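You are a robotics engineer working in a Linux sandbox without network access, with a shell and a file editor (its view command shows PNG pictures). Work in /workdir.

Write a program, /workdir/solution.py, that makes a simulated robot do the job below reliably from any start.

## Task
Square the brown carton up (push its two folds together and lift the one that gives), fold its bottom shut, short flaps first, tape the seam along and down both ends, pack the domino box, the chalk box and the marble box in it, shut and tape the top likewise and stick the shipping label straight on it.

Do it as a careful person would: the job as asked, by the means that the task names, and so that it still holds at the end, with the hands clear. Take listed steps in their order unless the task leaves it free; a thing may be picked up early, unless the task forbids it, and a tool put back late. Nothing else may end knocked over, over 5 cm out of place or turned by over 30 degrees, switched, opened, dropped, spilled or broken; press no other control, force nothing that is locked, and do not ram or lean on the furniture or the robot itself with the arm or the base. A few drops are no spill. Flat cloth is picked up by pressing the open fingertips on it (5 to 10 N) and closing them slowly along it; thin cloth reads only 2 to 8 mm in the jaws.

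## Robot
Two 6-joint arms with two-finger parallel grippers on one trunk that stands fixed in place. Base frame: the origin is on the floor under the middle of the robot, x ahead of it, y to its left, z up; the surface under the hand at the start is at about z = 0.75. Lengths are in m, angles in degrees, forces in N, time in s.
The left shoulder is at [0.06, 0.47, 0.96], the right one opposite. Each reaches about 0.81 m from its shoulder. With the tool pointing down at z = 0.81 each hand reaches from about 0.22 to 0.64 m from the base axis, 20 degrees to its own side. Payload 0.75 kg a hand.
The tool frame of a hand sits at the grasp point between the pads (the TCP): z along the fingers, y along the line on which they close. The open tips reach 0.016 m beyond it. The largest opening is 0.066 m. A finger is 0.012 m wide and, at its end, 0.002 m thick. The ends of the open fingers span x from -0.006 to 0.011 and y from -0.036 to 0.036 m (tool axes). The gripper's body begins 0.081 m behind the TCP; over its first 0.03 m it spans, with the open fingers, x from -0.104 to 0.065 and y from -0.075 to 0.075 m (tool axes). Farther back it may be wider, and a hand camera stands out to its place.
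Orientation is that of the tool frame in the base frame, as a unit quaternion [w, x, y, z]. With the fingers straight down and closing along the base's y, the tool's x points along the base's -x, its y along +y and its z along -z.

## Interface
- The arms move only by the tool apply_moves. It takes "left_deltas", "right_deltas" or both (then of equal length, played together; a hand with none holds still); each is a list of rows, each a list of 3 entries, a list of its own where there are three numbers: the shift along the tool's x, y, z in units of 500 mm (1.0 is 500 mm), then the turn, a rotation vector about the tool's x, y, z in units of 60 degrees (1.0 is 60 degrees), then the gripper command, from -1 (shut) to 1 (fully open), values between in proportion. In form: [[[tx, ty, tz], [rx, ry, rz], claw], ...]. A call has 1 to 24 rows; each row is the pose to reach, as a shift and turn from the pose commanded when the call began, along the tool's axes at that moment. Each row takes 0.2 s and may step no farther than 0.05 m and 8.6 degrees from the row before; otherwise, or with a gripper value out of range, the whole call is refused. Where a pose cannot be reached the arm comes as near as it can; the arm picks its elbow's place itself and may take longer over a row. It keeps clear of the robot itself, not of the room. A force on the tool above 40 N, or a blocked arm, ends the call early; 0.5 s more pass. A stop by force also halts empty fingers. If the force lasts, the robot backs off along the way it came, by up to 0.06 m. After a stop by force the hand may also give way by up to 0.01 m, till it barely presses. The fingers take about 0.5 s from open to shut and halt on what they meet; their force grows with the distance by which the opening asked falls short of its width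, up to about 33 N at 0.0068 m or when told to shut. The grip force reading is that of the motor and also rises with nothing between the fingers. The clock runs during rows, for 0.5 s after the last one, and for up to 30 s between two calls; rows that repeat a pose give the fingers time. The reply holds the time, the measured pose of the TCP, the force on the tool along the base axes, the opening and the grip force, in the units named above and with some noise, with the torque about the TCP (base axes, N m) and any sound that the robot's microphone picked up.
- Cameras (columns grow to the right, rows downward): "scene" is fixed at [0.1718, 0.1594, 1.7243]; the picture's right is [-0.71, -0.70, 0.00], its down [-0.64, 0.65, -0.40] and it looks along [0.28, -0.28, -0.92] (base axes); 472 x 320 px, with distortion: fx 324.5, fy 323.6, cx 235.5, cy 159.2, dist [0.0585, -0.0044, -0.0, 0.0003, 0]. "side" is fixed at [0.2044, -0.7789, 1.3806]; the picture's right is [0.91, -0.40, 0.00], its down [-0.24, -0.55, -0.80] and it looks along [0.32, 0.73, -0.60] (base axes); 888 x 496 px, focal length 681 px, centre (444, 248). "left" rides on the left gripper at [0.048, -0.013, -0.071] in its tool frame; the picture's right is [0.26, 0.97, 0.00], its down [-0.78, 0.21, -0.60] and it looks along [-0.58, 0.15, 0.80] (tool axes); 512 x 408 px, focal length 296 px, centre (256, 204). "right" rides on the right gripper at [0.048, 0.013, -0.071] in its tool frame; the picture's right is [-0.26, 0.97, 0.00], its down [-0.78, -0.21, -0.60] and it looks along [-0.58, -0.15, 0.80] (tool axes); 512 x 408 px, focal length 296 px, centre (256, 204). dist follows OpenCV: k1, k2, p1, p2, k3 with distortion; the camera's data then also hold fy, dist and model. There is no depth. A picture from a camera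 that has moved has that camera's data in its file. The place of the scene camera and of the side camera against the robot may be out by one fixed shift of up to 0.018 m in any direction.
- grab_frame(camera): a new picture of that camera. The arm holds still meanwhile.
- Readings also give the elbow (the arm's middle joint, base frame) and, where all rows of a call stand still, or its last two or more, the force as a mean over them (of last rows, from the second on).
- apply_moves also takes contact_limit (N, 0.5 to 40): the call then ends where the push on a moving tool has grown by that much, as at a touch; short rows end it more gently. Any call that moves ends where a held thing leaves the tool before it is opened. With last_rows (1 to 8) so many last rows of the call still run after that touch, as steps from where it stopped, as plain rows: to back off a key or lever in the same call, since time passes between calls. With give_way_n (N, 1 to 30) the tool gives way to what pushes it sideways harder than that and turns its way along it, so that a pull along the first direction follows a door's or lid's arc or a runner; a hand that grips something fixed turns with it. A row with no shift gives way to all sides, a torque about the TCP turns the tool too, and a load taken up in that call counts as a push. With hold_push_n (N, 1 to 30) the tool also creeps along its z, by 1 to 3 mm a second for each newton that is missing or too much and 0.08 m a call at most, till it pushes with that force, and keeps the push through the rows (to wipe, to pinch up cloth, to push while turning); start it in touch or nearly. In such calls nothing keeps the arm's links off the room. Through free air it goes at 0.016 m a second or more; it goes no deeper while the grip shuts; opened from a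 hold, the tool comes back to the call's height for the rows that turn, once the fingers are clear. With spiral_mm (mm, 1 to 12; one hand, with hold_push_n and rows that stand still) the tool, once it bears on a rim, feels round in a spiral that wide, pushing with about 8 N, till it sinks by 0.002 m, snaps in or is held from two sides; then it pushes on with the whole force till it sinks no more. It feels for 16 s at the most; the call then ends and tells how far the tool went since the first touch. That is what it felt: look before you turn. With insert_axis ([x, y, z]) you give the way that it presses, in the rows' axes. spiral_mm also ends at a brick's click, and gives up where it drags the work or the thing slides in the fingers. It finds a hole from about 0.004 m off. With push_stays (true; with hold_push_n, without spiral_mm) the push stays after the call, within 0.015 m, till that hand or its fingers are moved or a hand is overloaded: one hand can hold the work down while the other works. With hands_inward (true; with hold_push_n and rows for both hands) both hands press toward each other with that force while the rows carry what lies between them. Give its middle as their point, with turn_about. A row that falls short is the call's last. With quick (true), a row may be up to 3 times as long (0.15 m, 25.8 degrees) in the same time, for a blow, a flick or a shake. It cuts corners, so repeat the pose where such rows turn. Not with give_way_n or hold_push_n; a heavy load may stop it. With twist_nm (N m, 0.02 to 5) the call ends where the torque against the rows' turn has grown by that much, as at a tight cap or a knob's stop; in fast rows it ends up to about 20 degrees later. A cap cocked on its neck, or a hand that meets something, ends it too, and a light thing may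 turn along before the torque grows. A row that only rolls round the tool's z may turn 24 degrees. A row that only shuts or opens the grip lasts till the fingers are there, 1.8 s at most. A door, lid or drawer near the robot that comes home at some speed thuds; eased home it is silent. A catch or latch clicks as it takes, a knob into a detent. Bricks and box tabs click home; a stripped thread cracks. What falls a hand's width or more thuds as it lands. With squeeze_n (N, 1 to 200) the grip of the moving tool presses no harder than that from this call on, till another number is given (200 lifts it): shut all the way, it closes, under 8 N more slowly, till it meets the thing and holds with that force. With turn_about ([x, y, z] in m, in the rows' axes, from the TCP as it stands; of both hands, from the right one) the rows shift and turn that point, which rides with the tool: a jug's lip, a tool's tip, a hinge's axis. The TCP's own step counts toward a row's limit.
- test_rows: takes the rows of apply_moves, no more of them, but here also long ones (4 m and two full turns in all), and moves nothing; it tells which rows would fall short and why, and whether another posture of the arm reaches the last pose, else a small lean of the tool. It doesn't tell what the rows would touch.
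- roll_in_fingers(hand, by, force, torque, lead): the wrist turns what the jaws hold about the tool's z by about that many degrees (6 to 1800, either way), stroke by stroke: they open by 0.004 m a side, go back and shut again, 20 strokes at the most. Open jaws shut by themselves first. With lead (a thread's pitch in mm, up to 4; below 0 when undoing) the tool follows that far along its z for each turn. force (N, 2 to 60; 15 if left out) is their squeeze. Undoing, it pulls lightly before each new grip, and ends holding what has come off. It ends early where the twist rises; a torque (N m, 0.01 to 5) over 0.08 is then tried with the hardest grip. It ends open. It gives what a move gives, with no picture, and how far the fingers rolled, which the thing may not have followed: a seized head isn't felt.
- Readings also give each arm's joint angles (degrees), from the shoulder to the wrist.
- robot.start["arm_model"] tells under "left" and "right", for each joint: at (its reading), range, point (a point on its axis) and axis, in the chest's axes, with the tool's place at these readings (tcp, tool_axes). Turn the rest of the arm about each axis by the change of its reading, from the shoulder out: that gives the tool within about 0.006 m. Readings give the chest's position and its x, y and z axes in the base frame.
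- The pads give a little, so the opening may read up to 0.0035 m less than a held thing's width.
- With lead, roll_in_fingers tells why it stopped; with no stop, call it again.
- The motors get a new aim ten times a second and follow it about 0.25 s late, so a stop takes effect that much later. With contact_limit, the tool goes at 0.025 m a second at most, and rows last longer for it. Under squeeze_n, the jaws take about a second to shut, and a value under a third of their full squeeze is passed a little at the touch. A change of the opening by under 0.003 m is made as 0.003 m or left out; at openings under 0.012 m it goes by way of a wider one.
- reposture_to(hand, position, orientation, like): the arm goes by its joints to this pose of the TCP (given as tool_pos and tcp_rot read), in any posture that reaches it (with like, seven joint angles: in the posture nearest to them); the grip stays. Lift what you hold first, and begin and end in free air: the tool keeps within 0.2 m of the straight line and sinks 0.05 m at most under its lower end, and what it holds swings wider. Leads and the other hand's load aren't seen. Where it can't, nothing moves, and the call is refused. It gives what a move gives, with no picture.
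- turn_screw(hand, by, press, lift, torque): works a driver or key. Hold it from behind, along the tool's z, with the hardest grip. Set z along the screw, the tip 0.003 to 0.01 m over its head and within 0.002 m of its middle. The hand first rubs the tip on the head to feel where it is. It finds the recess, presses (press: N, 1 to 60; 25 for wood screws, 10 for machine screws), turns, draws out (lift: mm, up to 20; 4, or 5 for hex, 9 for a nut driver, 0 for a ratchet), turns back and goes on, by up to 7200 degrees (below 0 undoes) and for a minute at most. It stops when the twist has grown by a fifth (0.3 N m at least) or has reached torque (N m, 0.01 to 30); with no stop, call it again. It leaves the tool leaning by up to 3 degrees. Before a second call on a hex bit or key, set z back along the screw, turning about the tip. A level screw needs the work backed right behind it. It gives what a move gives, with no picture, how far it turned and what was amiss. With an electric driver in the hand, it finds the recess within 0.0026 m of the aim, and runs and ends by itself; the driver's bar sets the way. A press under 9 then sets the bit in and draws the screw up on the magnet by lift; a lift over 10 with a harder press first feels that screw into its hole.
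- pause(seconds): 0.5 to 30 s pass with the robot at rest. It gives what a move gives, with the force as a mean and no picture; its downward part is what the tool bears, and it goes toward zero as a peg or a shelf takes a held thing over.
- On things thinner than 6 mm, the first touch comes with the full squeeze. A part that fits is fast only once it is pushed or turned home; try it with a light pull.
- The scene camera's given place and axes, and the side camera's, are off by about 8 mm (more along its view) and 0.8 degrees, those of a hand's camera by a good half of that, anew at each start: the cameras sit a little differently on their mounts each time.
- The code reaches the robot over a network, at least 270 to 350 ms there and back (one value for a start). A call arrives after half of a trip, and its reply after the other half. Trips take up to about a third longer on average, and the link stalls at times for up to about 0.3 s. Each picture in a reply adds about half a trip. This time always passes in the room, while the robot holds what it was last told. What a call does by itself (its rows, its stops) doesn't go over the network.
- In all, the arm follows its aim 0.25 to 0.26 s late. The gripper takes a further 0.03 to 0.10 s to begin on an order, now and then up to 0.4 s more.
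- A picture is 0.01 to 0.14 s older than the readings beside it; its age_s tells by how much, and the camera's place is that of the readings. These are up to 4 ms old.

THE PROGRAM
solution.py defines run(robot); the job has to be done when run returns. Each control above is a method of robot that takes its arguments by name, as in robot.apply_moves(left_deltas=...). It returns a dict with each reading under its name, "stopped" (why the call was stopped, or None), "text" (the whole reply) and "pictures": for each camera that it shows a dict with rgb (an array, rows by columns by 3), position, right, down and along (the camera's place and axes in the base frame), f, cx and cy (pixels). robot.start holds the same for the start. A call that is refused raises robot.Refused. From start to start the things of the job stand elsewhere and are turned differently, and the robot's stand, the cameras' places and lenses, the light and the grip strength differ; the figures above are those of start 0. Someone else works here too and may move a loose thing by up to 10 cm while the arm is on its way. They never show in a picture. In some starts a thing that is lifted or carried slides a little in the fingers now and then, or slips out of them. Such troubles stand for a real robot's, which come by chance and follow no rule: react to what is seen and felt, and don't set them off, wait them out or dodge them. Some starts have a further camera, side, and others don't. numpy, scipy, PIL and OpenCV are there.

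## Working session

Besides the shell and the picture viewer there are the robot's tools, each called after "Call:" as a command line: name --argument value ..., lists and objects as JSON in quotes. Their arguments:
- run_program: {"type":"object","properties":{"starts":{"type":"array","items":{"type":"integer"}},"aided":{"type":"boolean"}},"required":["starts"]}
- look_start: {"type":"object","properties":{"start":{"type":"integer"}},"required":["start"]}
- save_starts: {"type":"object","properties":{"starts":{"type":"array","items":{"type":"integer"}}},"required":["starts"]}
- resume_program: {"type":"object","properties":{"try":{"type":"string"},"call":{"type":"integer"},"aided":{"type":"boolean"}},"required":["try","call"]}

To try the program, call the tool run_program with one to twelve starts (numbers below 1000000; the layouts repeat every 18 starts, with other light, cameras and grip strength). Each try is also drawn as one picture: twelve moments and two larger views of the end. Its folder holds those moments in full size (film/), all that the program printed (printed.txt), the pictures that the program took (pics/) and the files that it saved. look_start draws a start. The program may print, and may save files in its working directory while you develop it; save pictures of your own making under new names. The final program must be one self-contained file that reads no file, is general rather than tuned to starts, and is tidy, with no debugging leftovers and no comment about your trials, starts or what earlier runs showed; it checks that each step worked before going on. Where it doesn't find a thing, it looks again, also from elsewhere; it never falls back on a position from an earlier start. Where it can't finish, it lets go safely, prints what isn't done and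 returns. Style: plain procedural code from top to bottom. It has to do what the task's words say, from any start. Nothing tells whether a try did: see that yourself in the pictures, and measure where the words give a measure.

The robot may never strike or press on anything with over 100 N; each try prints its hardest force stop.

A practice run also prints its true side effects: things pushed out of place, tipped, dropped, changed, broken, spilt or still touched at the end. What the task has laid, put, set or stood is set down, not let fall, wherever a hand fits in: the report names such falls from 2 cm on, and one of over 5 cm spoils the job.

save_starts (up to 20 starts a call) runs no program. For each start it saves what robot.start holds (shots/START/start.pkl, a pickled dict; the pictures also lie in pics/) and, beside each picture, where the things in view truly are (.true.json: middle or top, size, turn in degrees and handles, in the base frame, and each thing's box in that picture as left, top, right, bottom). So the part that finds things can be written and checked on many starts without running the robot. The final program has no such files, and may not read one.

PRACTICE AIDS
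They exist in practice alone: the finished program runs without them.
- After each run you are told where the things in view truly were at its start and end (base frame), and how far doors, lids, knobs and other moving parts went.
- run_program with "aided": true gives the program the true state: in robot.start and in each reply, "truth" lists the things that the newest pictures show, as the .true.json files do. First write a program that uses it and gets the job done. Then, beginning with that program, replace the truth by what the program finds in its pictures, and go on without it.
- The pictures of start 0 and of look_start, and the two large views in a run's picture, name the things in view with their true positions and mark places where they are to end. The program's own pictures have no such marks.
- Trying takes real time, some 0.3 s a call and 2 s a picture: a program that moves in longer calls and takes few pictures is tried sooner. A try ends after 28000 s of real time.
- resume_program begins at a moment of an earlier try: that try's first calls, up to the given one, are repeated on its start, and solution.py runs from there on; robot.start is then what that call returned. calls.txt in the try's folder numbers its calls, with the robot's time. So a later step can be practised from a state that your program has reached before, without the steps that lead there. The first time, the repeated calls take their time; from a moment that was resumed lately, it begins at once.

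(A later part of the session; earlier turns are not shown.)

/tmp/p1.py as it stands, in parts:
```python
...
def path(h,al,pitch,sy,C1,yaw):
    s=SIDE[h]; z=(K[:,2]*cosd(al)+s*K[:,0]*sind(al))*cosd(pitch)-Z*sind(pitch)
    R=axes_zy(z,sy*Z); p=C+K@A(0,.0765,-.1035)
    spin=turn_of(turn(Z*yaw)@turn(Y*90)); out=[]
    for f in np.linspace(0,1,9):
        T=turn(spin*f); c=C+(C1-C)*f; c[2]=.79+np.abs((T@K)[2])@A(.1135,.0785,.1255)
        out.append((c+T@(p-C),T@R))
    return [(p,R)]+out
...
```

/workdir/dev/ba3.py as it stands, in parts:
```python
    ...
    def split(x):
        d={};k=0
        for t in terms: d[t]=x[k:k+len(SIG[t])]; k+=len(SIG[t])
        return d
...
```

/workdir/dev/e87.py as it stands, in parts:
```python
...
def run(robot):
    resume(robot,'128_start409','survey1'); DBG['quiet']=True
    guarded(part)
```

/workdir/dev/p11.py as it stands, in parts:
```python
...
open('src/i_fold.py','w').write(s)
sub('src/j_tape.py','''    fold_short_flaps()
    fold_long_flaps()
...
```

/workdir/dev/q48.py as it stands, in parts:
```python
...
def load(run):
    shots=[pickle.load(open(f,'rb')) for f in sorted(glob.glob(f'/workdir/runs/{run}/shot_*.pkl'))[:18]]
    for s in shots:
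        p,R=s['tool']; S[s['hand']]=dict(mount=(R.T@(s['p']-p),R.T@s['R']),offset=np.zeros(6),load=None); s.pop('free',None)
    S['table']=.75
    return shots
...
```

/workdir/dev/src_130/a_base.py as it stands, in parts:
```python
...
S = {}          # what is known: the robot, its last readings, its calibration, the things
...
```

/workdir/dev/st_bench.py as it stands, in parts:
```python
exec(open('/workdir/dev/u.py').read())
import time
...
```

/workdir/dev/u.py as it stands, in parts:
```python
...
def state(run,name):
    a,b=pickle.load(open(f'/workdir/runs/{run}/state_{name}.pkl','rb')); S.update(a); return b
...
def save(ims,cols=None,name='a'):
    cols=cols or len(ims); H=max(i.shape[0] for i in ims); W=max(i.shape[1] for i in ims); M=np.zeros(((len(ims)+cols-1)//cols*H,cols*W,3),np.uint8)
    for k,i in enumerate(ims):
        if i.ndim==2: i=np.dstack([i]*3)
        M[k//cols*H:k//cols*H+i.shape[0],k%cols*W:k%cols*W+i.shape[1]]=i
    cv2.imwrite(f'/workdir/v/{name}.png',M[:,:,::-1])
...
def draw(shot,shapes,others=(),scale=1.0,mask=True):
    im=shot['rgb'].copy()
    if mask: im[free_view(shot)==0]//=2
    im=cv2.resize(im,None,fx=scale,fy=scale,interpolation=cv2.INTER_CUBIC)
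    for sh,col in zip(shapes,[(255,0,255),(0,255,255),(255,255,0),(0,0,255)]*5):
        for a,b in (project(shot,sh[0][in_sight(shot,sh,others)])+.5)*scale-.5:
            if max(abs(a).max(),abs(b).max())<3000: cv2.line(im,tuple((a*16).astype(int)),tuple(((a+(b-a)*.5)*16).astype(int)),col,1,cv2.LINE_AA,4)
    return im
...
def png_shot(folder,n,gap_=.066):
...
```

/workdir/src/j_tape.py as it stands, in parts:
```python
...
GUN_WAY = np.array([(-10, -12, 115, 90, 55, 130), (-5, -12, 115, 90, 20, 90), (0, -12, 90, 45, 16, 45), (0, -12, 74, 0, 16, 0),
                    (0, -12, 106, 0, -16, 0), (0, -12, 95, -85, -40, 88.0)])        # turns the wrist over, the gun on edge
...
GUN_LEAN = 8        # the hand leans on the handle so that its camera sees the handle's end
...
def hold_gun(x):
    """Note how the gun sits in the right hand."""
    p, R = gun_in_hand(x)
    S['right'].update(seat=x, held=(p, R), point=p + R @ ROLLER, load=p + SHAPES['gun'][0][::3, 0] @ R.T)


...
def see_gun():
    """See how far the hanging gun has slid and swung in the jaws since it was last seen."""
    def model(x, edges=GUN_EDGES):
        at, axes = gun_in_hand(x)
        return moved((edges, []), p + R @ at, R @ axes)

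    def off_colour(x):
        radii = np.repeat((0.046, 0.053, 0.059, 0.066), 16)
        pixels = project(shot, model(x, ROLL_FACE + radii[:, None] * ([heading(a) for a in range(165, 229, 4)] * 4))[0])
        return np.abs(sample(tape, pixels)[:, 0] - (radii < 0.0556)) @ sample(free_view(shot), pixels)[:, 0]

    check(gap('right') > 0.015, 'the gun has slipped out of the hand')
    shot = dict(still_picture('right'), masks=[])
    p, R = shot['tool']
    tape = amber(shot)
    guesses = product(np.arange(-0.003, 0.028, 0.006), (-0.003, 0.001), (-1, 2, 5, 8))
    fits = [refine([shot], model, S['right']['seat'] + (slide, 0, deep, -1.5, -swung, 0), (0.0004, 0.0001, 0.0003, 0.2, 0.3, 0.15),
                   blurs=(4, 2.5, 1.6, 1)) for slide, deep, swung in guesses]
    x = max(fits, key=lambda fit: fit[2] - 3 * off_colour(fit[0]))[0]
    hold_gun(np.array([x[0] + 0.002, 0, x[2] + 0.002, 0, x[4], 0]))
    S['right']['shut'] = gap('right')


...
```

```bash
cd /workdir && python - <<'E'
from PIL import Image,ImageDraw
fs=['runs/132_start604/pics/%s.png'%n for n in ('222_right','225_left','234_right','551_right','554_left','539_right')]
W=Image.new('RGB',(512*3,408*2))
for i,f in enumerate(fs):
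    im=Image.open(f).convert('RGB'); ImageDraw.Draw(im).text((4,4),f.split('/')[-1],fill=(255,255,0)); W.paste(im,(i%3*512,i//3*408))
W.save('/tmp/m.png')
E
```

```text
(no output)
```

View /tmp/m.png

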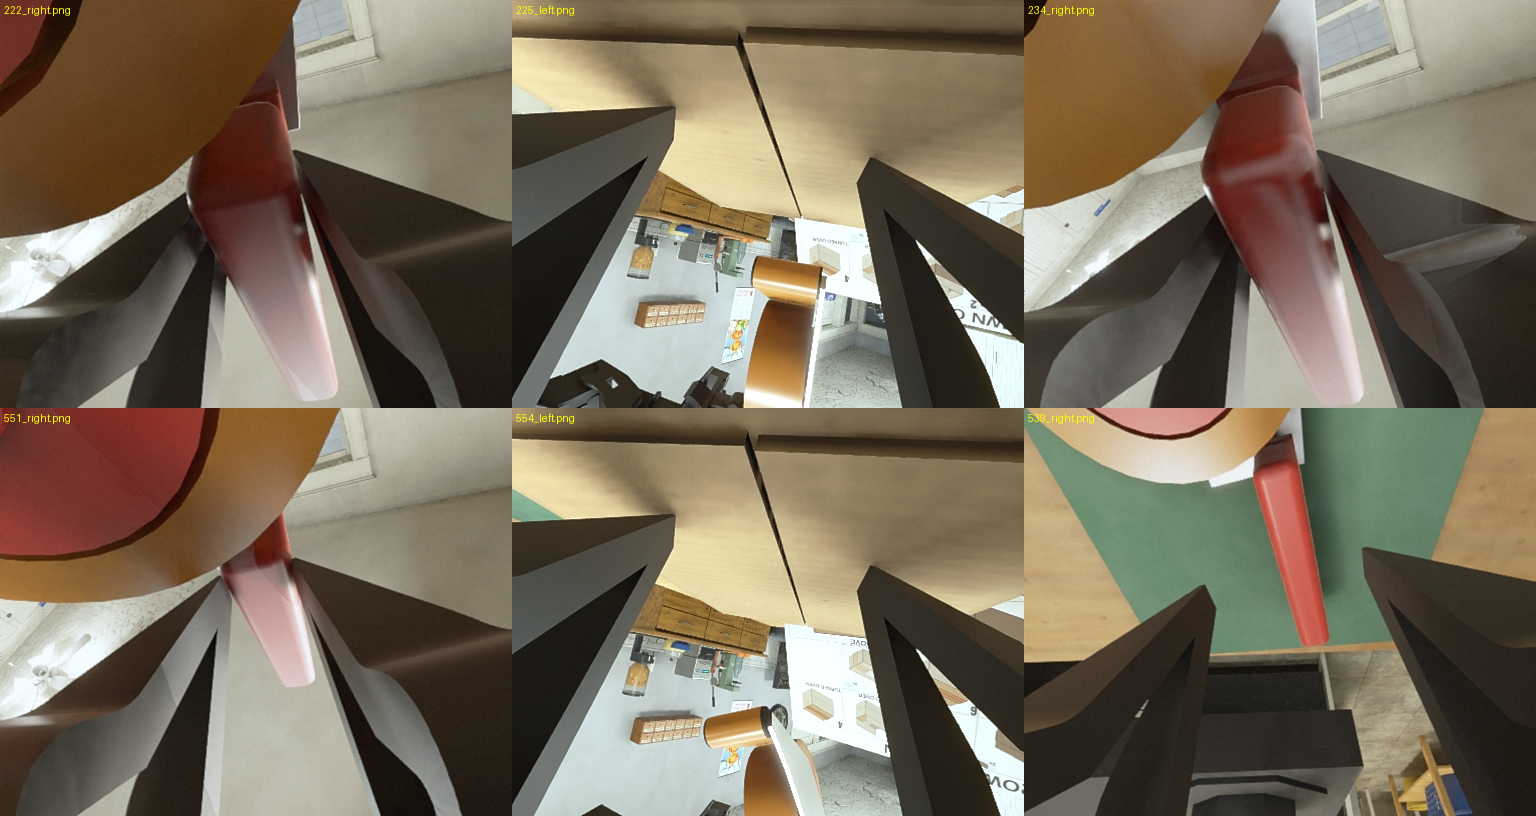

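```bash
cd /workdir && mkdir -p dev/keep && cp -r runs/132_start604/pics dev/keep/p604 && for d in $(ls -d runs/1[01][0-9]_* runs/12[0-9]_* ); do [ -f $d/log.txt ] && grep -h -A1 " take_gun " $d/log.txt | grep " see_gun " | sed 's/.*G piv\([-0-9]*\) inp\([-0-9]*\) tool\[ *\([-0-9]*\) *\([-0-9]*\) *\([-0-9]*\)\].*/\1\/\3\/\5/' ; done | tr '\n' ' '; grep -n "def refine" -A42 src/d_vision.py; grep -n "def gtext" -A8 dev/full.py
```

```text
-5/187/-20 -8/185/-29 -4/186/-20 -6/183/-24 -5/185/-22 -4/187/-12 -4/190/-10 -4/196/-18 -6/184/-22 -13/185/-19 -5/186/-18 -4/183/-19 -6/185/-11 -6/185/-12 -3/191/-10 -2/187/-4 7/189/21 -7/185/-31 -7/186/-29 -5/190/-13 -1/191/-3 -1/192/-3 -7/185/-28 -7/186/-26 -1/191/-22 -3/183/-27 -4/190/-28 -4/184/-29 -3/184/-27 -5/199/-19 -4/188/-22 -1/190/-9 -6/183/-18 -6/183/-21 -7/184/-27 -6/186/-28 -8/188/-33 -6/186/-28 -4/189/-14 -3/186/1 -5/179/-4 -4/183/-12 -4/183/-13 -5/190/-19 -3/190/-7 -5/181/-13 -7/189/-33 -8/189/-35 -6/185/-25 -6/183/-21 -7/184/-31 -7/187/-27 -6/185/-23 -6/182/-24 -5/184/-25 -4/188/-21 -6/184/-28 -5/190/-22 -5/187/-21 -5/191/-25 -6/190/-25 -6/184/-35 -6/184/-35 -11/190/-26 -3/195/-17 -8/188/-27 -7/188/-21 -7/187/-27 -7/188/-28 -4/191/-17 -6/186/-24 -5/185/-16 -7/185/-24 -7/184/-24 -5/184/-20 -5/185/-21 -3/183/-12 -5/183/-17 -7/185/-23 -5/196/-23 -5/185/-9 -7/183/-13 -4/183/-9 -4/185/-8 -4/192/-10 -6/188/-15 -6/188/-29 -6/189/-32 -4/185/-16 -4/185/-16 -5/189/-19 -3/190/-15 182:def refine(shots, model, guess, steps, others=(), blurs=(3, 1.6, 1.2, 0.9)):
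183-    """Adjust the parameters of a model that have a step, till its edges lie on the pictures' edges.
184-
185-    Gives the parameters, the edges' mean strength and their total strength."""
186-    x, steps = np.array(guess, float), np.diag(steps)[np.nonzero(steps)]
187-    random, size = np.random.default_rng(0), len(steps)
188-    for blur in blurs:
189-        shape, offsets, tables, weights, rates = model(x), np.arange(-15, 16) * blur * 0.4, [], [], []
190-        changed = np.array([model(x + step)[0].mean(1) for step in steps])
191-        for shot in shots:
192-            seen = in_sight(shot, shape, others)
193-            ends = project(shot, shape[0][seen])
194-            normal = (ends[:, 1] - ends[:, 0])[:, ::-1] * [1, -1]
195-            normal /= np.linalg.norm(normal, axis=1)[:, None] + 1e-9
196-            table, weight = edge_strength(shot, slopes(shot, blur), ends[:, None] + offsets[:, None, None] * normal[:, None, None])
197-            rate_of = ((project(shot, changed[:, seen]) - project(shot, shape[0][seen].mean(1))) * normal).sum(-1)
198-            used = weight[:, 15] > 0
199-            tables, weights, rates = tables + [table[used]], weights + [weight[used, 15]], rates + [rate_of[:, used]]
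200-        table, rates, kept = np.vstack(tables), np.hstack(rates) / (blur * 0.4), np.zeros((1, size))
201-        for spread in (blur + 1.5) * 0.82 ** np.arange(20):
202-            moves = (random.uniform(size=(160, size)) < 3 / size) * random.normal(0, spread, (160, size))
203-            guesses = np.vstack([kept, kept[random.integers(len(kept), size=160)] + moves])
204-            at = np.clip(15 + guesses @ rates, 0, 29.999)
205-            row, low = np.arange(len(table)), at.astype(int)
206-            total = (table[row, low] * (1 + low - at) + table[row, low + 1] * (at - low)).sum(1)
207-            order = np.argsort(0.02 * (guesses ** 2).sum(1) - total)
208-            kept = guesses[order[:2 + int(4 * spread)]]
209-        x = x + kept[0] @ steps
210-    return x, float(total[order[0]] / max(np.hstack(weights).sum(), 12)), float(total[order[0]])
```

```bash
cd /workdir && cat src/f_look.py | sed -n '1,148p'
```

```text
# ---------------------------------------------------------------- looking

def look(hand, points, far=0.3, lean=30, side=None):
    """A picture of points from about `far`, `lean` degrees from straight above them, if given toward `side`."""
    other, boxes, middle = body(OTHER[hand], joints(OTHER[hand])), room(), points.mean(0)
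    mount_p, mount_R = S[hand]['mount']
    options = []
    for slant in range(0, 81, 16):
        for azimuth in range(0, 360 if slant else 1, 30):
            way = heading(azimuth) * sind(slant) + Z * cosd(slant)
            sight = np.linspace(middle + way * 0.1, middle + way * far, 8)
            price = ((slant - lean) / 30) ** 2 + (0 if side is None else 2 * (1 - heading(azimuth) @ side))
            price += 3 * (apart((sight, np.zeros(8)), other) < 0.05) + 3 * (clearance((sight, 0), boxes) < 0.01)
            for roll, scale in product(range(0, 360, 30), (1, 0.8)):
                view = dict(S[hand]['view'], p=middle + way * far * scale, R=axes_zy(-way, heading(roll)) @ turn(X * -9))
                target = (*placed(view['p'], view['R'] @ mount_R.T, mount_p), 1.0)
                q = inverse(hand, *target[:2], near=S[hand]['aim'], margin=8)
                if q is not None and apart(body(hand, q, 1.0), other) > 0.05:
                    missed = 1 - sample(view['free'], project(view, points)).mean()
                    options.append((price + 6 * missed + 2 * (1 - scale) + 0.1 * effort(q, S[hand]['aim']), target))
    _, way = choose(hand, options, lambda target: [target], boxes, 0.04)
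    travel(hand, way[0], 1.0)
    return still_picture(hand)


def points_of(name):
    return shape_at(name)[0][:, 0]


def still_picture(hand):
    """A picture once the arm has come to rest."""
    call('pause', seconds=0.5)
    return picture(hand)


def nearer_hand(points):
    return 'left' if points[:, 1].mean() > -0.05 else 'right'


def find(name, shots=()):
    """Look for a box, the label or the gun: where it was last seen, wherever pictures hint at it, and all over the table."""
    def closer(x):
        points = model_of(name)(x)[0][:, 0]
        views = [look(nearer_hand(points), points, 0.33, 10), look(nearer_hand(points), points, 0.28, 25)]
        shots.extend(views)
        return locate(name, views)

    side, shots, tried = 1 - 2 * (name == 'gun'), list(shots), []
    if name in S['things']:
        shots.append(look(nearer_hand(points_of(name)), points_of(name), 0.33, 10))
    for sign, (x, y) in product((side, -side), ((0.45, 0.35), (0.42, 0.08), (0.6, 0.12), (0.3, 0.3), (0.45, 0.6), (0.6, 0.35))):
        hint, strength, _ = likeliest(name, shots)
        if strength > 1.2 and all(norm(hint[:2] - other[:2]) > 0.02 for other in tried):
            tried.append(hint)
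            if closer(hint):
                return
        points = np.array([[x, sign * y, S['table'] + 0.04]])
        shots.append(look(nearer_hand(points), points, 0.33, 10))
    raise Failed(f'the {name} was not found')


def find_large(name, shots, guess, yaws, steps, bare=0.0):
    """Find the flat carton or the stand by their edges, with more pictures if need be."""
    model = model_of(name)
    for hand in (*HANDS, None):
        places = edge_places(best_shots(shots, model(guess), 5), name, guess, yaws, 0.18, 5, bare)
        x, strength, total = best_fit(name, shots, places, steps)
        if strength > 0.8 and total > 150:
            S['things'][name] = x
            return
        if hand:
            shots, bare = shots + [look(hand, model(guess)[0][::4, 0], 0.4)], max(0, bare - 0.05)
    raise Failed(f'the {name} was not found')


def survey():
    """Calibrate the arms and find all things of the job, and the bare part of the table."""
    shots = calibrate()
    S['table'] += float(np.median([S['things'][name][2] - BOARD - S['table'] for name in TOPS if locate(name, shots)] or [0]))
    find_large('stand', shots, np.array([0.7, -0.15, S['table'], 0]), (-8, 0, 8), [0.001, 0.001, 0, 0.4])
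    bare = (colour_map(shots, WOOD, S['table']) > 0.4) & (CELLS[..., 0] > S['things']['stand'][0] - TABLE_BEFORE_STAND)
    S['bare'] = cv2.distanceTransform(cv2.morphologyEx(bare.astype(np.uint8), cv2.MORPH_CLOSE, np.ones((3, 3))), cv2.DIST_L2, 3) * CELL
    find_large('carton', shots, np.r_[0.42, -0.18, S['table'] + 0.006, 90, 0, 90, 2, np.zeros(8)], range(48, 136, 6),
               [0.001, 0.001, 0, 0.3] + [0] * 11, 0.085)
    for name in TOPS:
        if name not in S['things']:
            find(name, shots)


def flap_angle(shots, x, k, angles):
    """The angle at which one flap of the carton agrees best with the pictures; in doubt the expected one."""
    steps, scores = [slopes(shot, 1.6, True) for shot in shots], []
    for angle in angles:
        blocks = moved((np.zeros(3), carton_blocks(np.r_[x[:k], angle, x[k + 1:]])), x[:3], carton_axes(x))[1]
        shape = block_edges(blocks[k - NEAR + 4]), blocks
        found = [edge_strength(shot, step, project(shot, shape[0][in_sight(shot, shape)])) for shot, step in zip(shots, steps)]
        scores.append(sum((strength - 0.6 * seen).sum() for strength, seen in found))
    return angles[int(np.argmax(scores - 14 * ramp(np.abs(angles - x[k]), 3, 24)))]


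def see_carton(hands=HANDS, flaps=(), shear=False, guesses=(), end_on=False):
    """Look at the carton and correct its place, the angles of the given flaps and, if asked, that of its walls."""
    model, x = model_of('carton'), S['things']['carton']
    points, hands = points_of('carton')[::6], [hand for hand in hands if idle(hand)]
    steps = np.r_[0.001, 0.001, 0.0004, 0.4, 0, 0, 0.6 * shear, [1.0 * (k in flaps) for k in range(NEAR, NEAR + 8)]]
    shots = [look(hand, points, 0.4, 32, unit([-0.3, -SIDE[hand], 0])) for hand in hands]
    if end_on or x[TILT] > 45:
        shots.append(look(hands[-1], points, 0.36, 60, -X))
    for side, reach in ((-X, 0.12), (None, 0.2), (None, 0.2), (-X, 0.2)):
        places = [x, *guesses] + [place for guess in (x, *guesses) for place in edge_places(
            shots, 'carton', guess, guess[YAW] + np.arange(-150 * reach, 151 * reach, 6), reach, 3 if guess is x else 1)]
        found = best_fit('carton', shots, places, steps)[0]
        for k in flaps:
            found[k] = flap_angle(shots, found, k, np.arange(-72, 91 if x[k] > 45 else 70, 3))
        found, strength, total = refine(shots, model, found, steps, others_than('carton'), (1.6, 1.2, 0.9))
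        if strength > 0.9 and total > 100:
            S['things']['carton'] = found
            return shots
        shots.append(look(hands[len(shots) % len(hands)], points, 0.42, 10 * len(shots), side))
    raise Failed('the carton was not seen where it should be')


def still_there(name, hands):
    """Check from where the hands are that a thing has not moved, and correct its place. If it has, find it anew."""
    x, shots = S['things'][name], [still_picture(hand) for hand in hands]
    steps = np.r_[0.001, 0.001, 0, 0.4, np.zeros(len(x) - 4)]
    found, strength, _ = best_fit(name, shots, [x], steps)
    rival = best_fit(name, shots, edge_places(shots, name, x, x[YAW] + np.arange(-12, 13, 6), 0.1, 3), steps)[1]
    near = norm(found[:2] - x[:2]) < 0.008 and abs(found[YAW] - x[YAW]) < 5
    clear = strength > 0.5 if name == 'carton' else strength > 1.6 and colour_misfit(name, shots[0], found) < 17 + 7 * (name == 'gun')
    if near and clear and strength > 0.85 * rival:
        S['things'][name] = found
        return True
    if name == 'carton':
        see_carton()
    else:
        find(name)
    return False


def approach(hand, options, poses_of):
    """Take a hand to the first pose of the option that suits its arm best; the earlier ones are preferred."""
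    option, way = choose(hand, [(0.15 * k, option) for k, option in enumerate(options)], poses_of, room('carton'))
    travel(hand, way[0], poses_of(option)[0][2])
    return option
```

```bash
cd /workdir && cat > /tmp/g2.py <<'E'
exec(open('/workdir/dev/u.py').read())
cv2.setNumThreads(1)
src=open('src/j_tape.py').read()
src=src.replace("product(np.arange(-0.003, 0.028, 0.006), (-0.003, 0.001), (-1, 2, 5, 8))","GU()")
src=src.replace("    hold_gun(np.array([x[0]","    DB.update(fits=[(f[0],f[1],f[2],off_colour(f[0])) for f in fits],model=model,shot=shot)\n    hold_gun(np.array([x[0]")
exec(src); DB={}; gap=lambda h:.022
state('128_start409','survey1'); ims=[]
for n in (222,551):
  for GU in (lambda:product(np.arange(-0.003, 0.028, 0.006), (-0.003, 0.001), (-1, 2, 5, 8)), lambda:product((-0.009,-.003,.003,.009), (0.006,0.012,.018,.024), (-12,-6,0,6,12))):
    hold_gun(np.r_[np.zeros(4), GUN_LEAN, 0]); S['near']=GUN_WAY[-1]
    s=png_shot('dev/keep/p604',n,.022); still_picture=lambda h:s
    see_gun(); fs=sorted(DB['fits'],key=lambda f:3*f[3]-f[2])
    for f in fs[:3]: print(n,np.round(f[0]*[1000,1000,1000,1,1,1],1),np.round(f[1:],1))
    ims.append(draw(DB['shot'],[DB['model'](fs[0][0])],mask=False))
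save(ims[2:],2)
E
OMP_NUM_THREADS=1 python /tmp/g2.py
```

```text
222 [-6.3  0.9 -1.   1.2  3.2 -0.2] [  1.7 114.8   1. ]
222 [-4.5  1.5 -2.7  1.9  4.3  0.4] [  1.7 113.2   0.9]
222 [-6.3  1.  -1.   1.6  3.1  0.1] [  1.7 113.7   1.5]
222 [-7.7  0.   0.6  1.7  2.4 -0.7] [  1.6 116.1   1.2]
222 [-8.2  0.4  1.  -0.4  2.5 -0.7] [  1.5 112.2   0.9]
222 [-10.   -0.5   3.2  -0.4   1.4  -1.1] [  1.5 109.8   1.1]
551 [29.9  1.1  0.4 -0.8  9.7 -0.6] [ 0.4 13.5  0. ]
551 [21.9  1.7  0.2 -1.7  5.9  0.2] [ 0.3 13.   0. ]
551 [29.4  0.7  0.5 -1.   9.8 -1.2] [ 0.4 12.9  0. ]
551 [-4.3  3.8 31.  -1.8 22.7  0.2] [  1.8 124.    9.8]
551 [-3.1  4.5 29.  -2.6 23.2  0.5] [  1.8 119.9   9.5]
551 [-3.7  3.8 30.4 -1.  22.9  0.2] [  1.8 121.   10.1]
```

View /workdir/v/a.png

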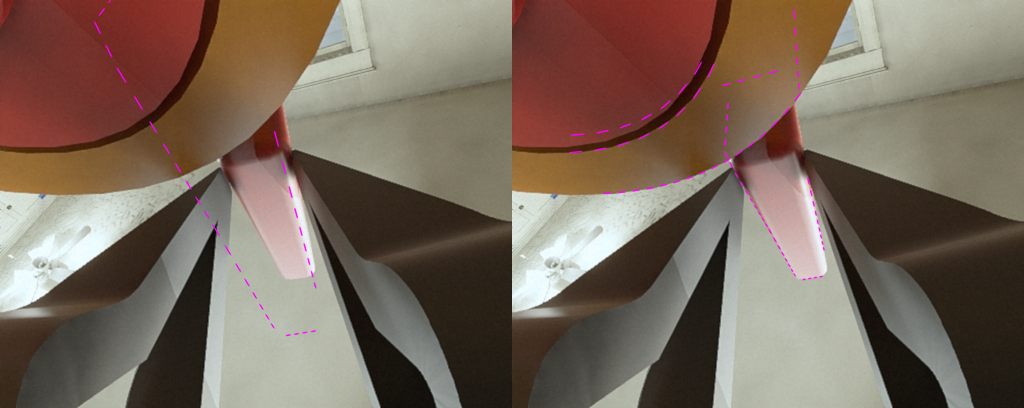

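```bash
cd /workdir && cat > /tmp/g3.py <<'E'
exec(open('/workdir/dev/u.py').read())
cv2.setNumThreads(1)
src=open('src/j_tape.py').read()
src=src.replace("product(np.arange(-0.003, 0.028, 0.006), (-0.003, 0.001), (-1, 2, 5, 8))","GU")
src=src.replace("    hold_gun(np.array([x[0]","    DB.update(fits=[(f[0],f[1],f[2],off_colour(f[0])) for f in fits],model=model,shot=shot)\n    hold_gun(np.array([x[0]")
exec(src); DB={}; gap=lambda h:.022
state('128_start409','survey1')
G0=list(product((-0.006,0.002,0.01), (-0.003, 0.001), (-1, 2, 5, 8))); GU=G0+list(product((-0.003,), (0.01,0.018,0.026), (-12,-4,4)))
for r in sorted(glob.glob('runs/13[12]_*')+glob.glob('runs/12[127]_*'))[int(sys.argv[1])::2]:
    out=''
    for f in sorted(glob.glob(r+'/pics/*_right.json')):
        if json.load(open(f))['along'][2]<0.3 or not os.path.exists(f[:-4]+'png'): continue
        hold_gun(np.r_[np.zeros(4), GUN_LEAN, 0]); S['near']=GUN_WAY[-1]
        s=png_shot(r+'/pics',int(f.split('/')[-1].split('_')[0]),.022); still_picture=lambda h:s
        see_gun(); k=lambda f:f[2]-3*f[3]; a,b=max(DB['fits'][:len(G0)],key=k),max(DB['fits'][len(G0):],key=k)
        out+=' | %d d%d / %d d%d'%(k(a),a[0][2]*1000,k(b),b[0][2]*1000)
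    print(r[5:].replace('_start',':'),out,flush=True)
E
export OMP_NUM_THREADS=1; time (python /tmp/g3.py 0 > /tmp/o0 2>&1 & python /tmp/g3.py 1 > /tmp/o1 2>&1; wait); sort /tmp/o0 /tmp/o1
```

```text
121:201 
121:214 
121:227 
121:240 
121:253 
121:266 
122:279  | 149 d-2 / 147 d-2 | 144 d-2 / 131 d0 | 144 d-1 / 144 d0 | 147 d0 / 131 d0 | 148 d-2 / 148 d-2 | 143 d-2 / 129 d0 | 146 d-3 / 143 d-3 | 141 d-3 / 121 d1
122:292  | 147 d4 / 148 d4 | 155 d4 / 156 d4 | 150 d3 / 152 d3 | 151 d0 / 160 d3
122:305  | 139 d-2 / 125 d3 | 124 d1 / 119 d4 | 144 d-1 / 117 d1 | 145 d-3 / 123 d4
122:318  | 117 d-5 / 69 d4 | 102 d-4 / 97 d6
122:331  | 130 d0 / 80 d8 | 160 d0 / 158 d1 | 147 d-1 / 107 d3 | 127 d0 / 124 d0
122:344  | 146 d1 / 140 d6 | 125 d0 / 131 d4 | 138 d0 / 135 d0 | 129 d0 / 132 d3
127:357  | 150 d7 / 156 d8 | 132 d9 / 135 d9 | 157 d9 / 161 d10 | 139 d6 / 146 d9
127:370 
127:383  | 116 d7 / 112 d10 | 123 d7 / 118 d8 | 109 d4 / 103 d8 | 108 d5 / 93 d19
127:396  | 146 d1 / 133 d4 | 150 d1 / 149 d1 | 163 d1 / 160 d1 | 167 d0 / 167 d0
127:409  | 141 d4 / 140 d4 | 87 d2 / 25 d12 | 116 d0 / 4 d5 | 65 d0 / 17 d3
127:422  | 135 d0 / 123 d9 | 156 d4 / 119 d12 | 122 d4 / 121 d4 | 124 d1 / 121 d4
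131:370  | 73 d-11 / 44 d7 | 102 d-10 / 46 d32 | 72 d-9 / 28 d2 | 104 d-8 / 77 d-1
131:409  | 137 d2 / 135 d2 | 115 d1 / 18 d5 | 139 d5 / 140 d5 | 123 d4 / 117 d8
131:435  | 123 d1 / 104 d4 | 136 d-2 / 115 d6 | 120 d2 / 118 d5 | 100 d2 / 79 d6
131:448  | 149 d2 / 149 d2 | 145 d0 / 147 d1 | 164 d2 / 164 d2 | 154 d1 / 154 d1
132:461  | 106 d-1 / 85 d3 | 93 d0 / 83 d6 | 105 d-1 / 88 d1 | 101 d-3 / 90 d1
132:474  | 97 d-4 / 90 d-1 | 105 d-3 / 89 d3 | 92 d-7 / 73 d-2 | 107 d-6 / 98 d-2
132:487  | 135 d-5 / 133 d-5 | 111 d-9 / 55 d6 | 132 d-4 / 132 d-4 | 115 d-7 / 58 d3
132:500  | 127 d0 / 112 d4 | 126 d0 / 109 d7 | 155 d0 / 131 d3 | 119 d-1 / 62 d16
132:513  | 177 d9 / 177 d9 | 158 d7 / 163 d7 | 182 d8 / 182 d8 | 164 d7 / 166 d7 | 177 d8 / 179 d9 | 171 d7 / 171 d7
132:526  | 131 d7 / 120 d10 | 150 d3 / 146 d3 | 122 d9 / 121 d9 | 140 d2 / 119 d9
132:539  | 150 d2 / 136 d3 | 134 d1 / 117 d9 | 136 d2 / 121 d4 | 131 d0 / 118 d11
132:552  | 137 d0 / 121 d2 | 149 d0 / 125 d5 | 117 d4 / 107 d4 | 137 d-2 / 116 d4
132:565  | 132 d0 / 118 d5 | 117 d0 / 108 d5 | 137 d0 / 115 d5 | 131 d-1 / 113 d6
132:578  | 155 d7 / 154 d7 | 161 d6 / 162 d6 | 156 d5 / 155 d5 | 172 d4 / 169 d5
132:591  | 103 d-9 / 15 d14 | 88 d-8 / 0 d35 | 111 d-8 / 13 d3 | 84 d-4 / -5 d32
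132:604  | 111 d0 / 94 d4 | 100 d0 / 96 d0 | -28 d-5 / 94 d30
real	1m52.697s
user	3m16.574s
sys	0m0.656s
```

```bash
cd /workdir && cat > dev/tapes.py <<'E'
# the program's own pictures of the taped seam and both ends, one row a start
import sys,glob,json
from PIL import Image,ImageDraw
rs=sorted(glob.glob('runs/%s_*'%sys.argv[1]))[int(sys.argv[2]):int(sys.argv[3])]; w,h=236,188
W=Image.new('RGB',(w*6,h*len(rs)))
for i,r in enumerate(rs):
    fs=sorted(glob.glob(r+'/pics/*_[lr]*.json'),key=lambda f:int(f.split('/')[-1].split('_')[0])); al=[json.load(open(f))['along'][2] for f in fs]
    up=[k for k in range(len(fs)) if al[k]>0.3 and 'right' in fs[k]]
    last=[k for k in up if k+2 not in up]
    print(r,len(last),end='; ')
    if len(last)>2:
        g=max(range(len(last)-1),key=lambda j:last[j+1]-last[j]); last=[last[g],last[-1]]
    for j,k in enumerate(last):
        for m,f in enumerate(fs[k+3:k+6]):
            im=Image.open(f[:-4]+'png').convert('RGB').crop((70,10,442,306)).resize((w,h),Image.LANCZOS); ImageDraw.Draw(im).text((4,4),r[14:]+' '+f.split('/')[-1][:-5],fill=(255,0,0)); W.paste(im,((j*3+m)*w,i*h))
W.save('/tmp/m.png')
E
python dev/tapes.py 132 0 6; cp /tmp/m.png /tmp/m0.png; python dev/tapes.py 132 6 11
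```

```text
runs/132_start461 2; runs/132_start474 2; runs/132_start487 2; runs/132_start500 2; runs/132_start513 3; runs/132_start526 2; runs/132_start539 2; runs/132_start552 2; runs/132_start565 2; runs/132_start578 2; runs/132_start591 2; 
```

View /tmp/m0.png

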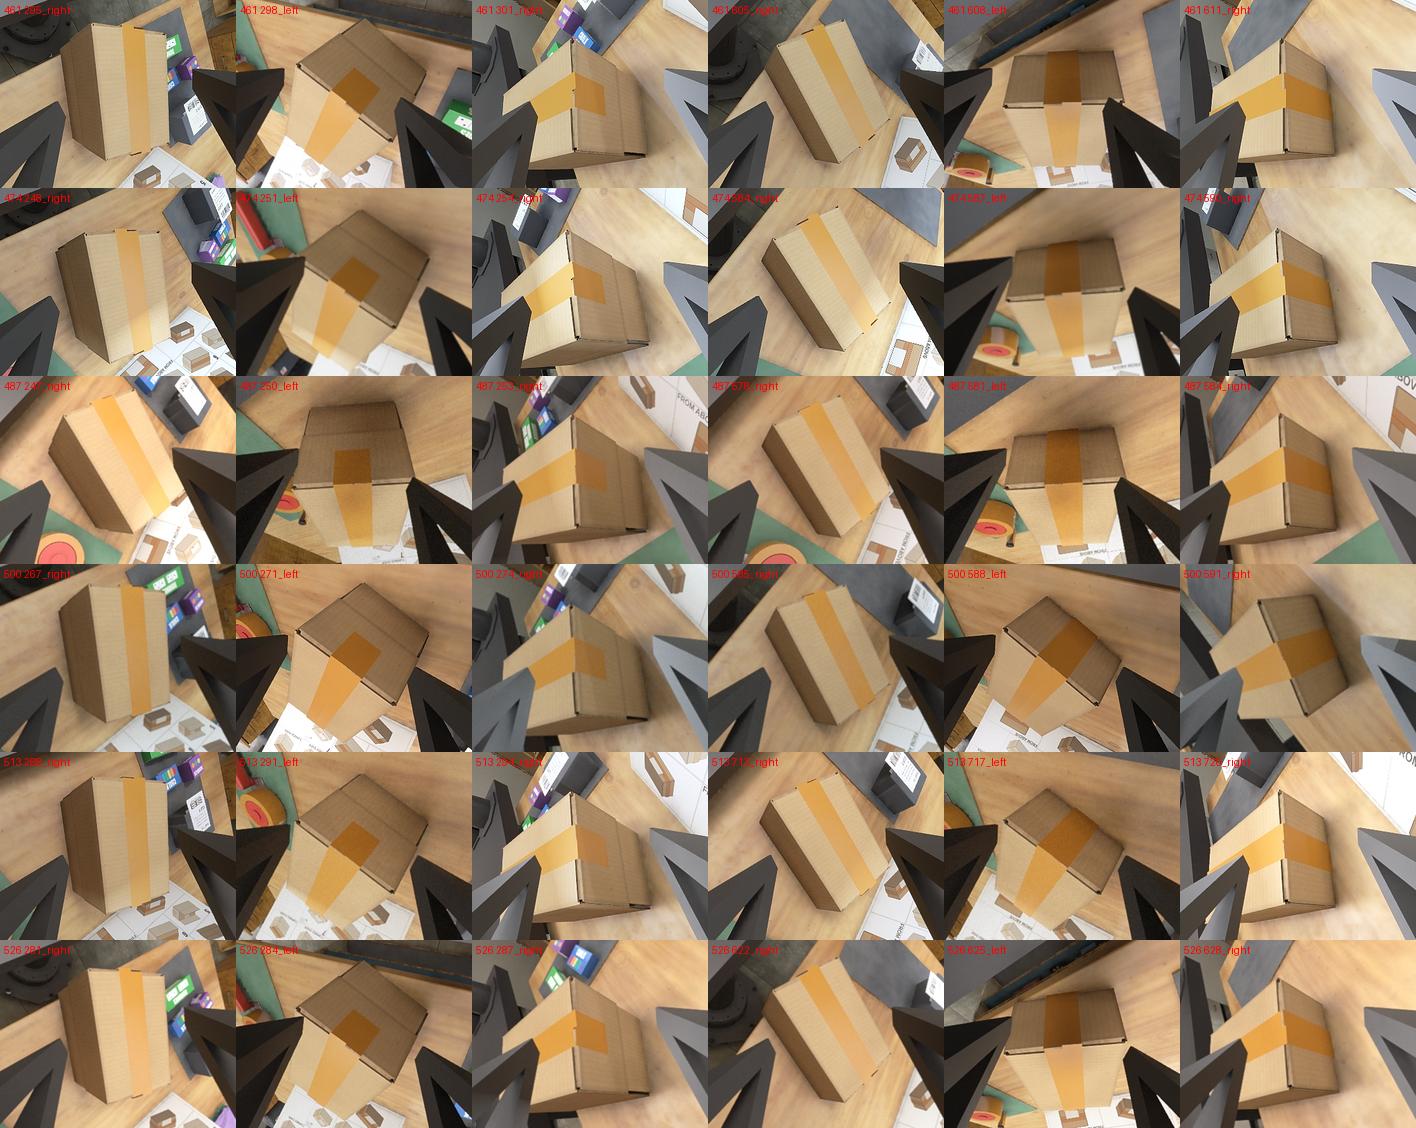

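View /tmp/m.png

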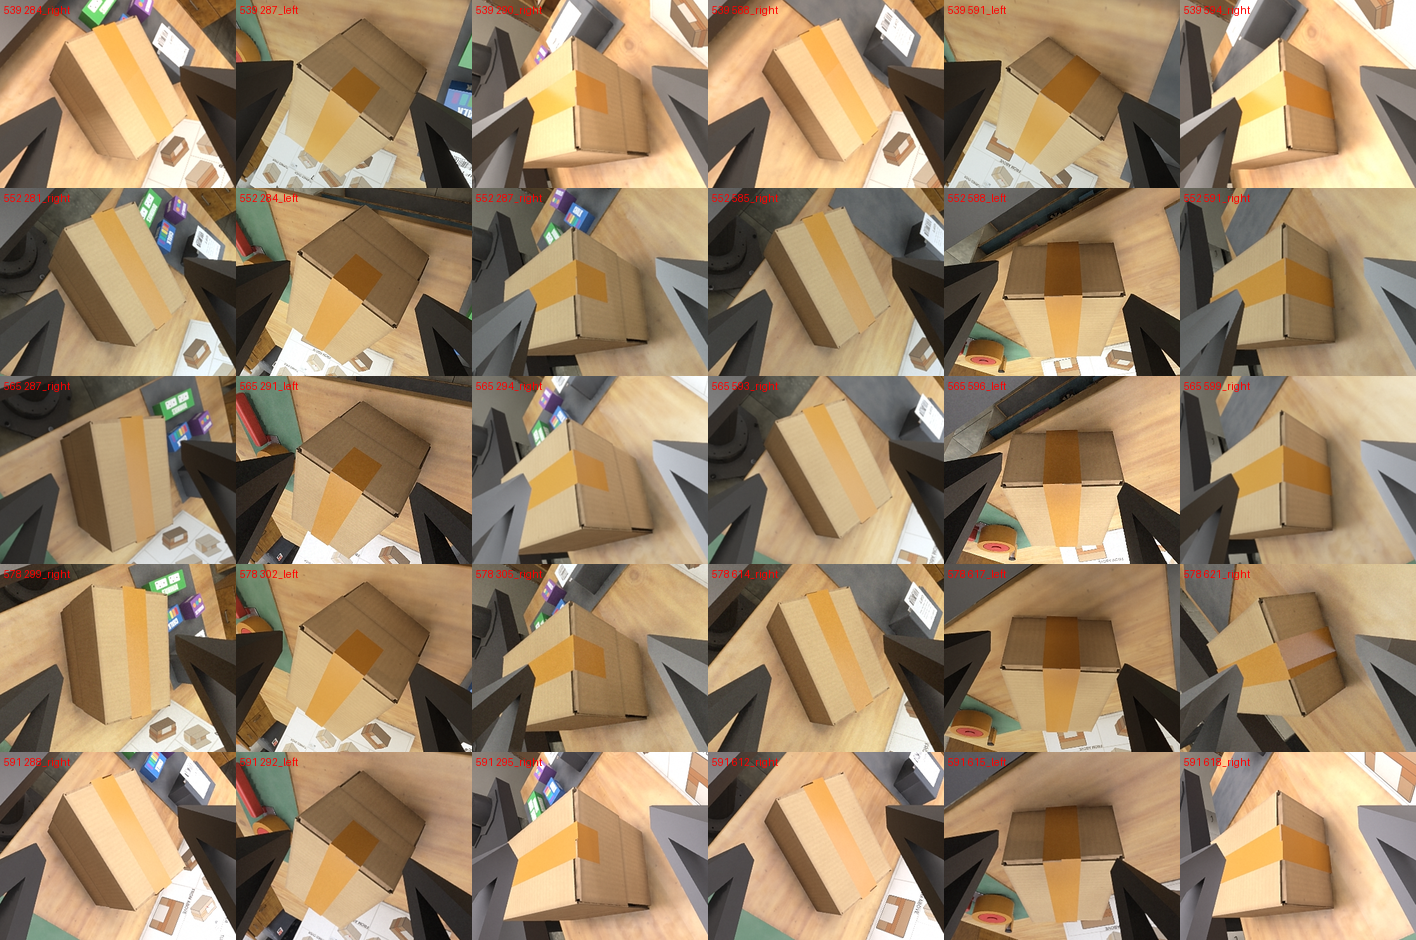

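```bash
cd /workdir && ls runs/132_start578/pics | grep png | tail -12 | tr '\n' ' '; python - <<'E'
from PIL import Image,ImageDraw
import glob
W=Image.new('RGB',(1400,560))
W.paste(Image.open('runs/132_start578/pics/621_right.png').convert('RGB').crop((200,40,400,240)).resize((560,560),Image.LANCZOS),(0,0))
for i,r in enumerate(('578','513')):
    im=Image.open(sorted(glob.glob('runs/132_start%s/film/*'%r))[-1]).convert('RGB'); print(im.size)
    W.paste(Image.open('runs/132_start%s/film.png'%r).convert('RGB').crop((1115,450,1200,545) if r=='578' else (1055,465,1140,560)).resize((420,470),Image.LANCZOS),(560+420*i,0))
W.save('/tmp/m.png')
E
```

```text
611_left.png 614_right.png 617_left.png 621_right.png 624_right.png 627_right.png 630_left.png 640_right.png 642_right.png 674_left.png 677_right.png 680_right.png (640, 400)
(640, 400)
```

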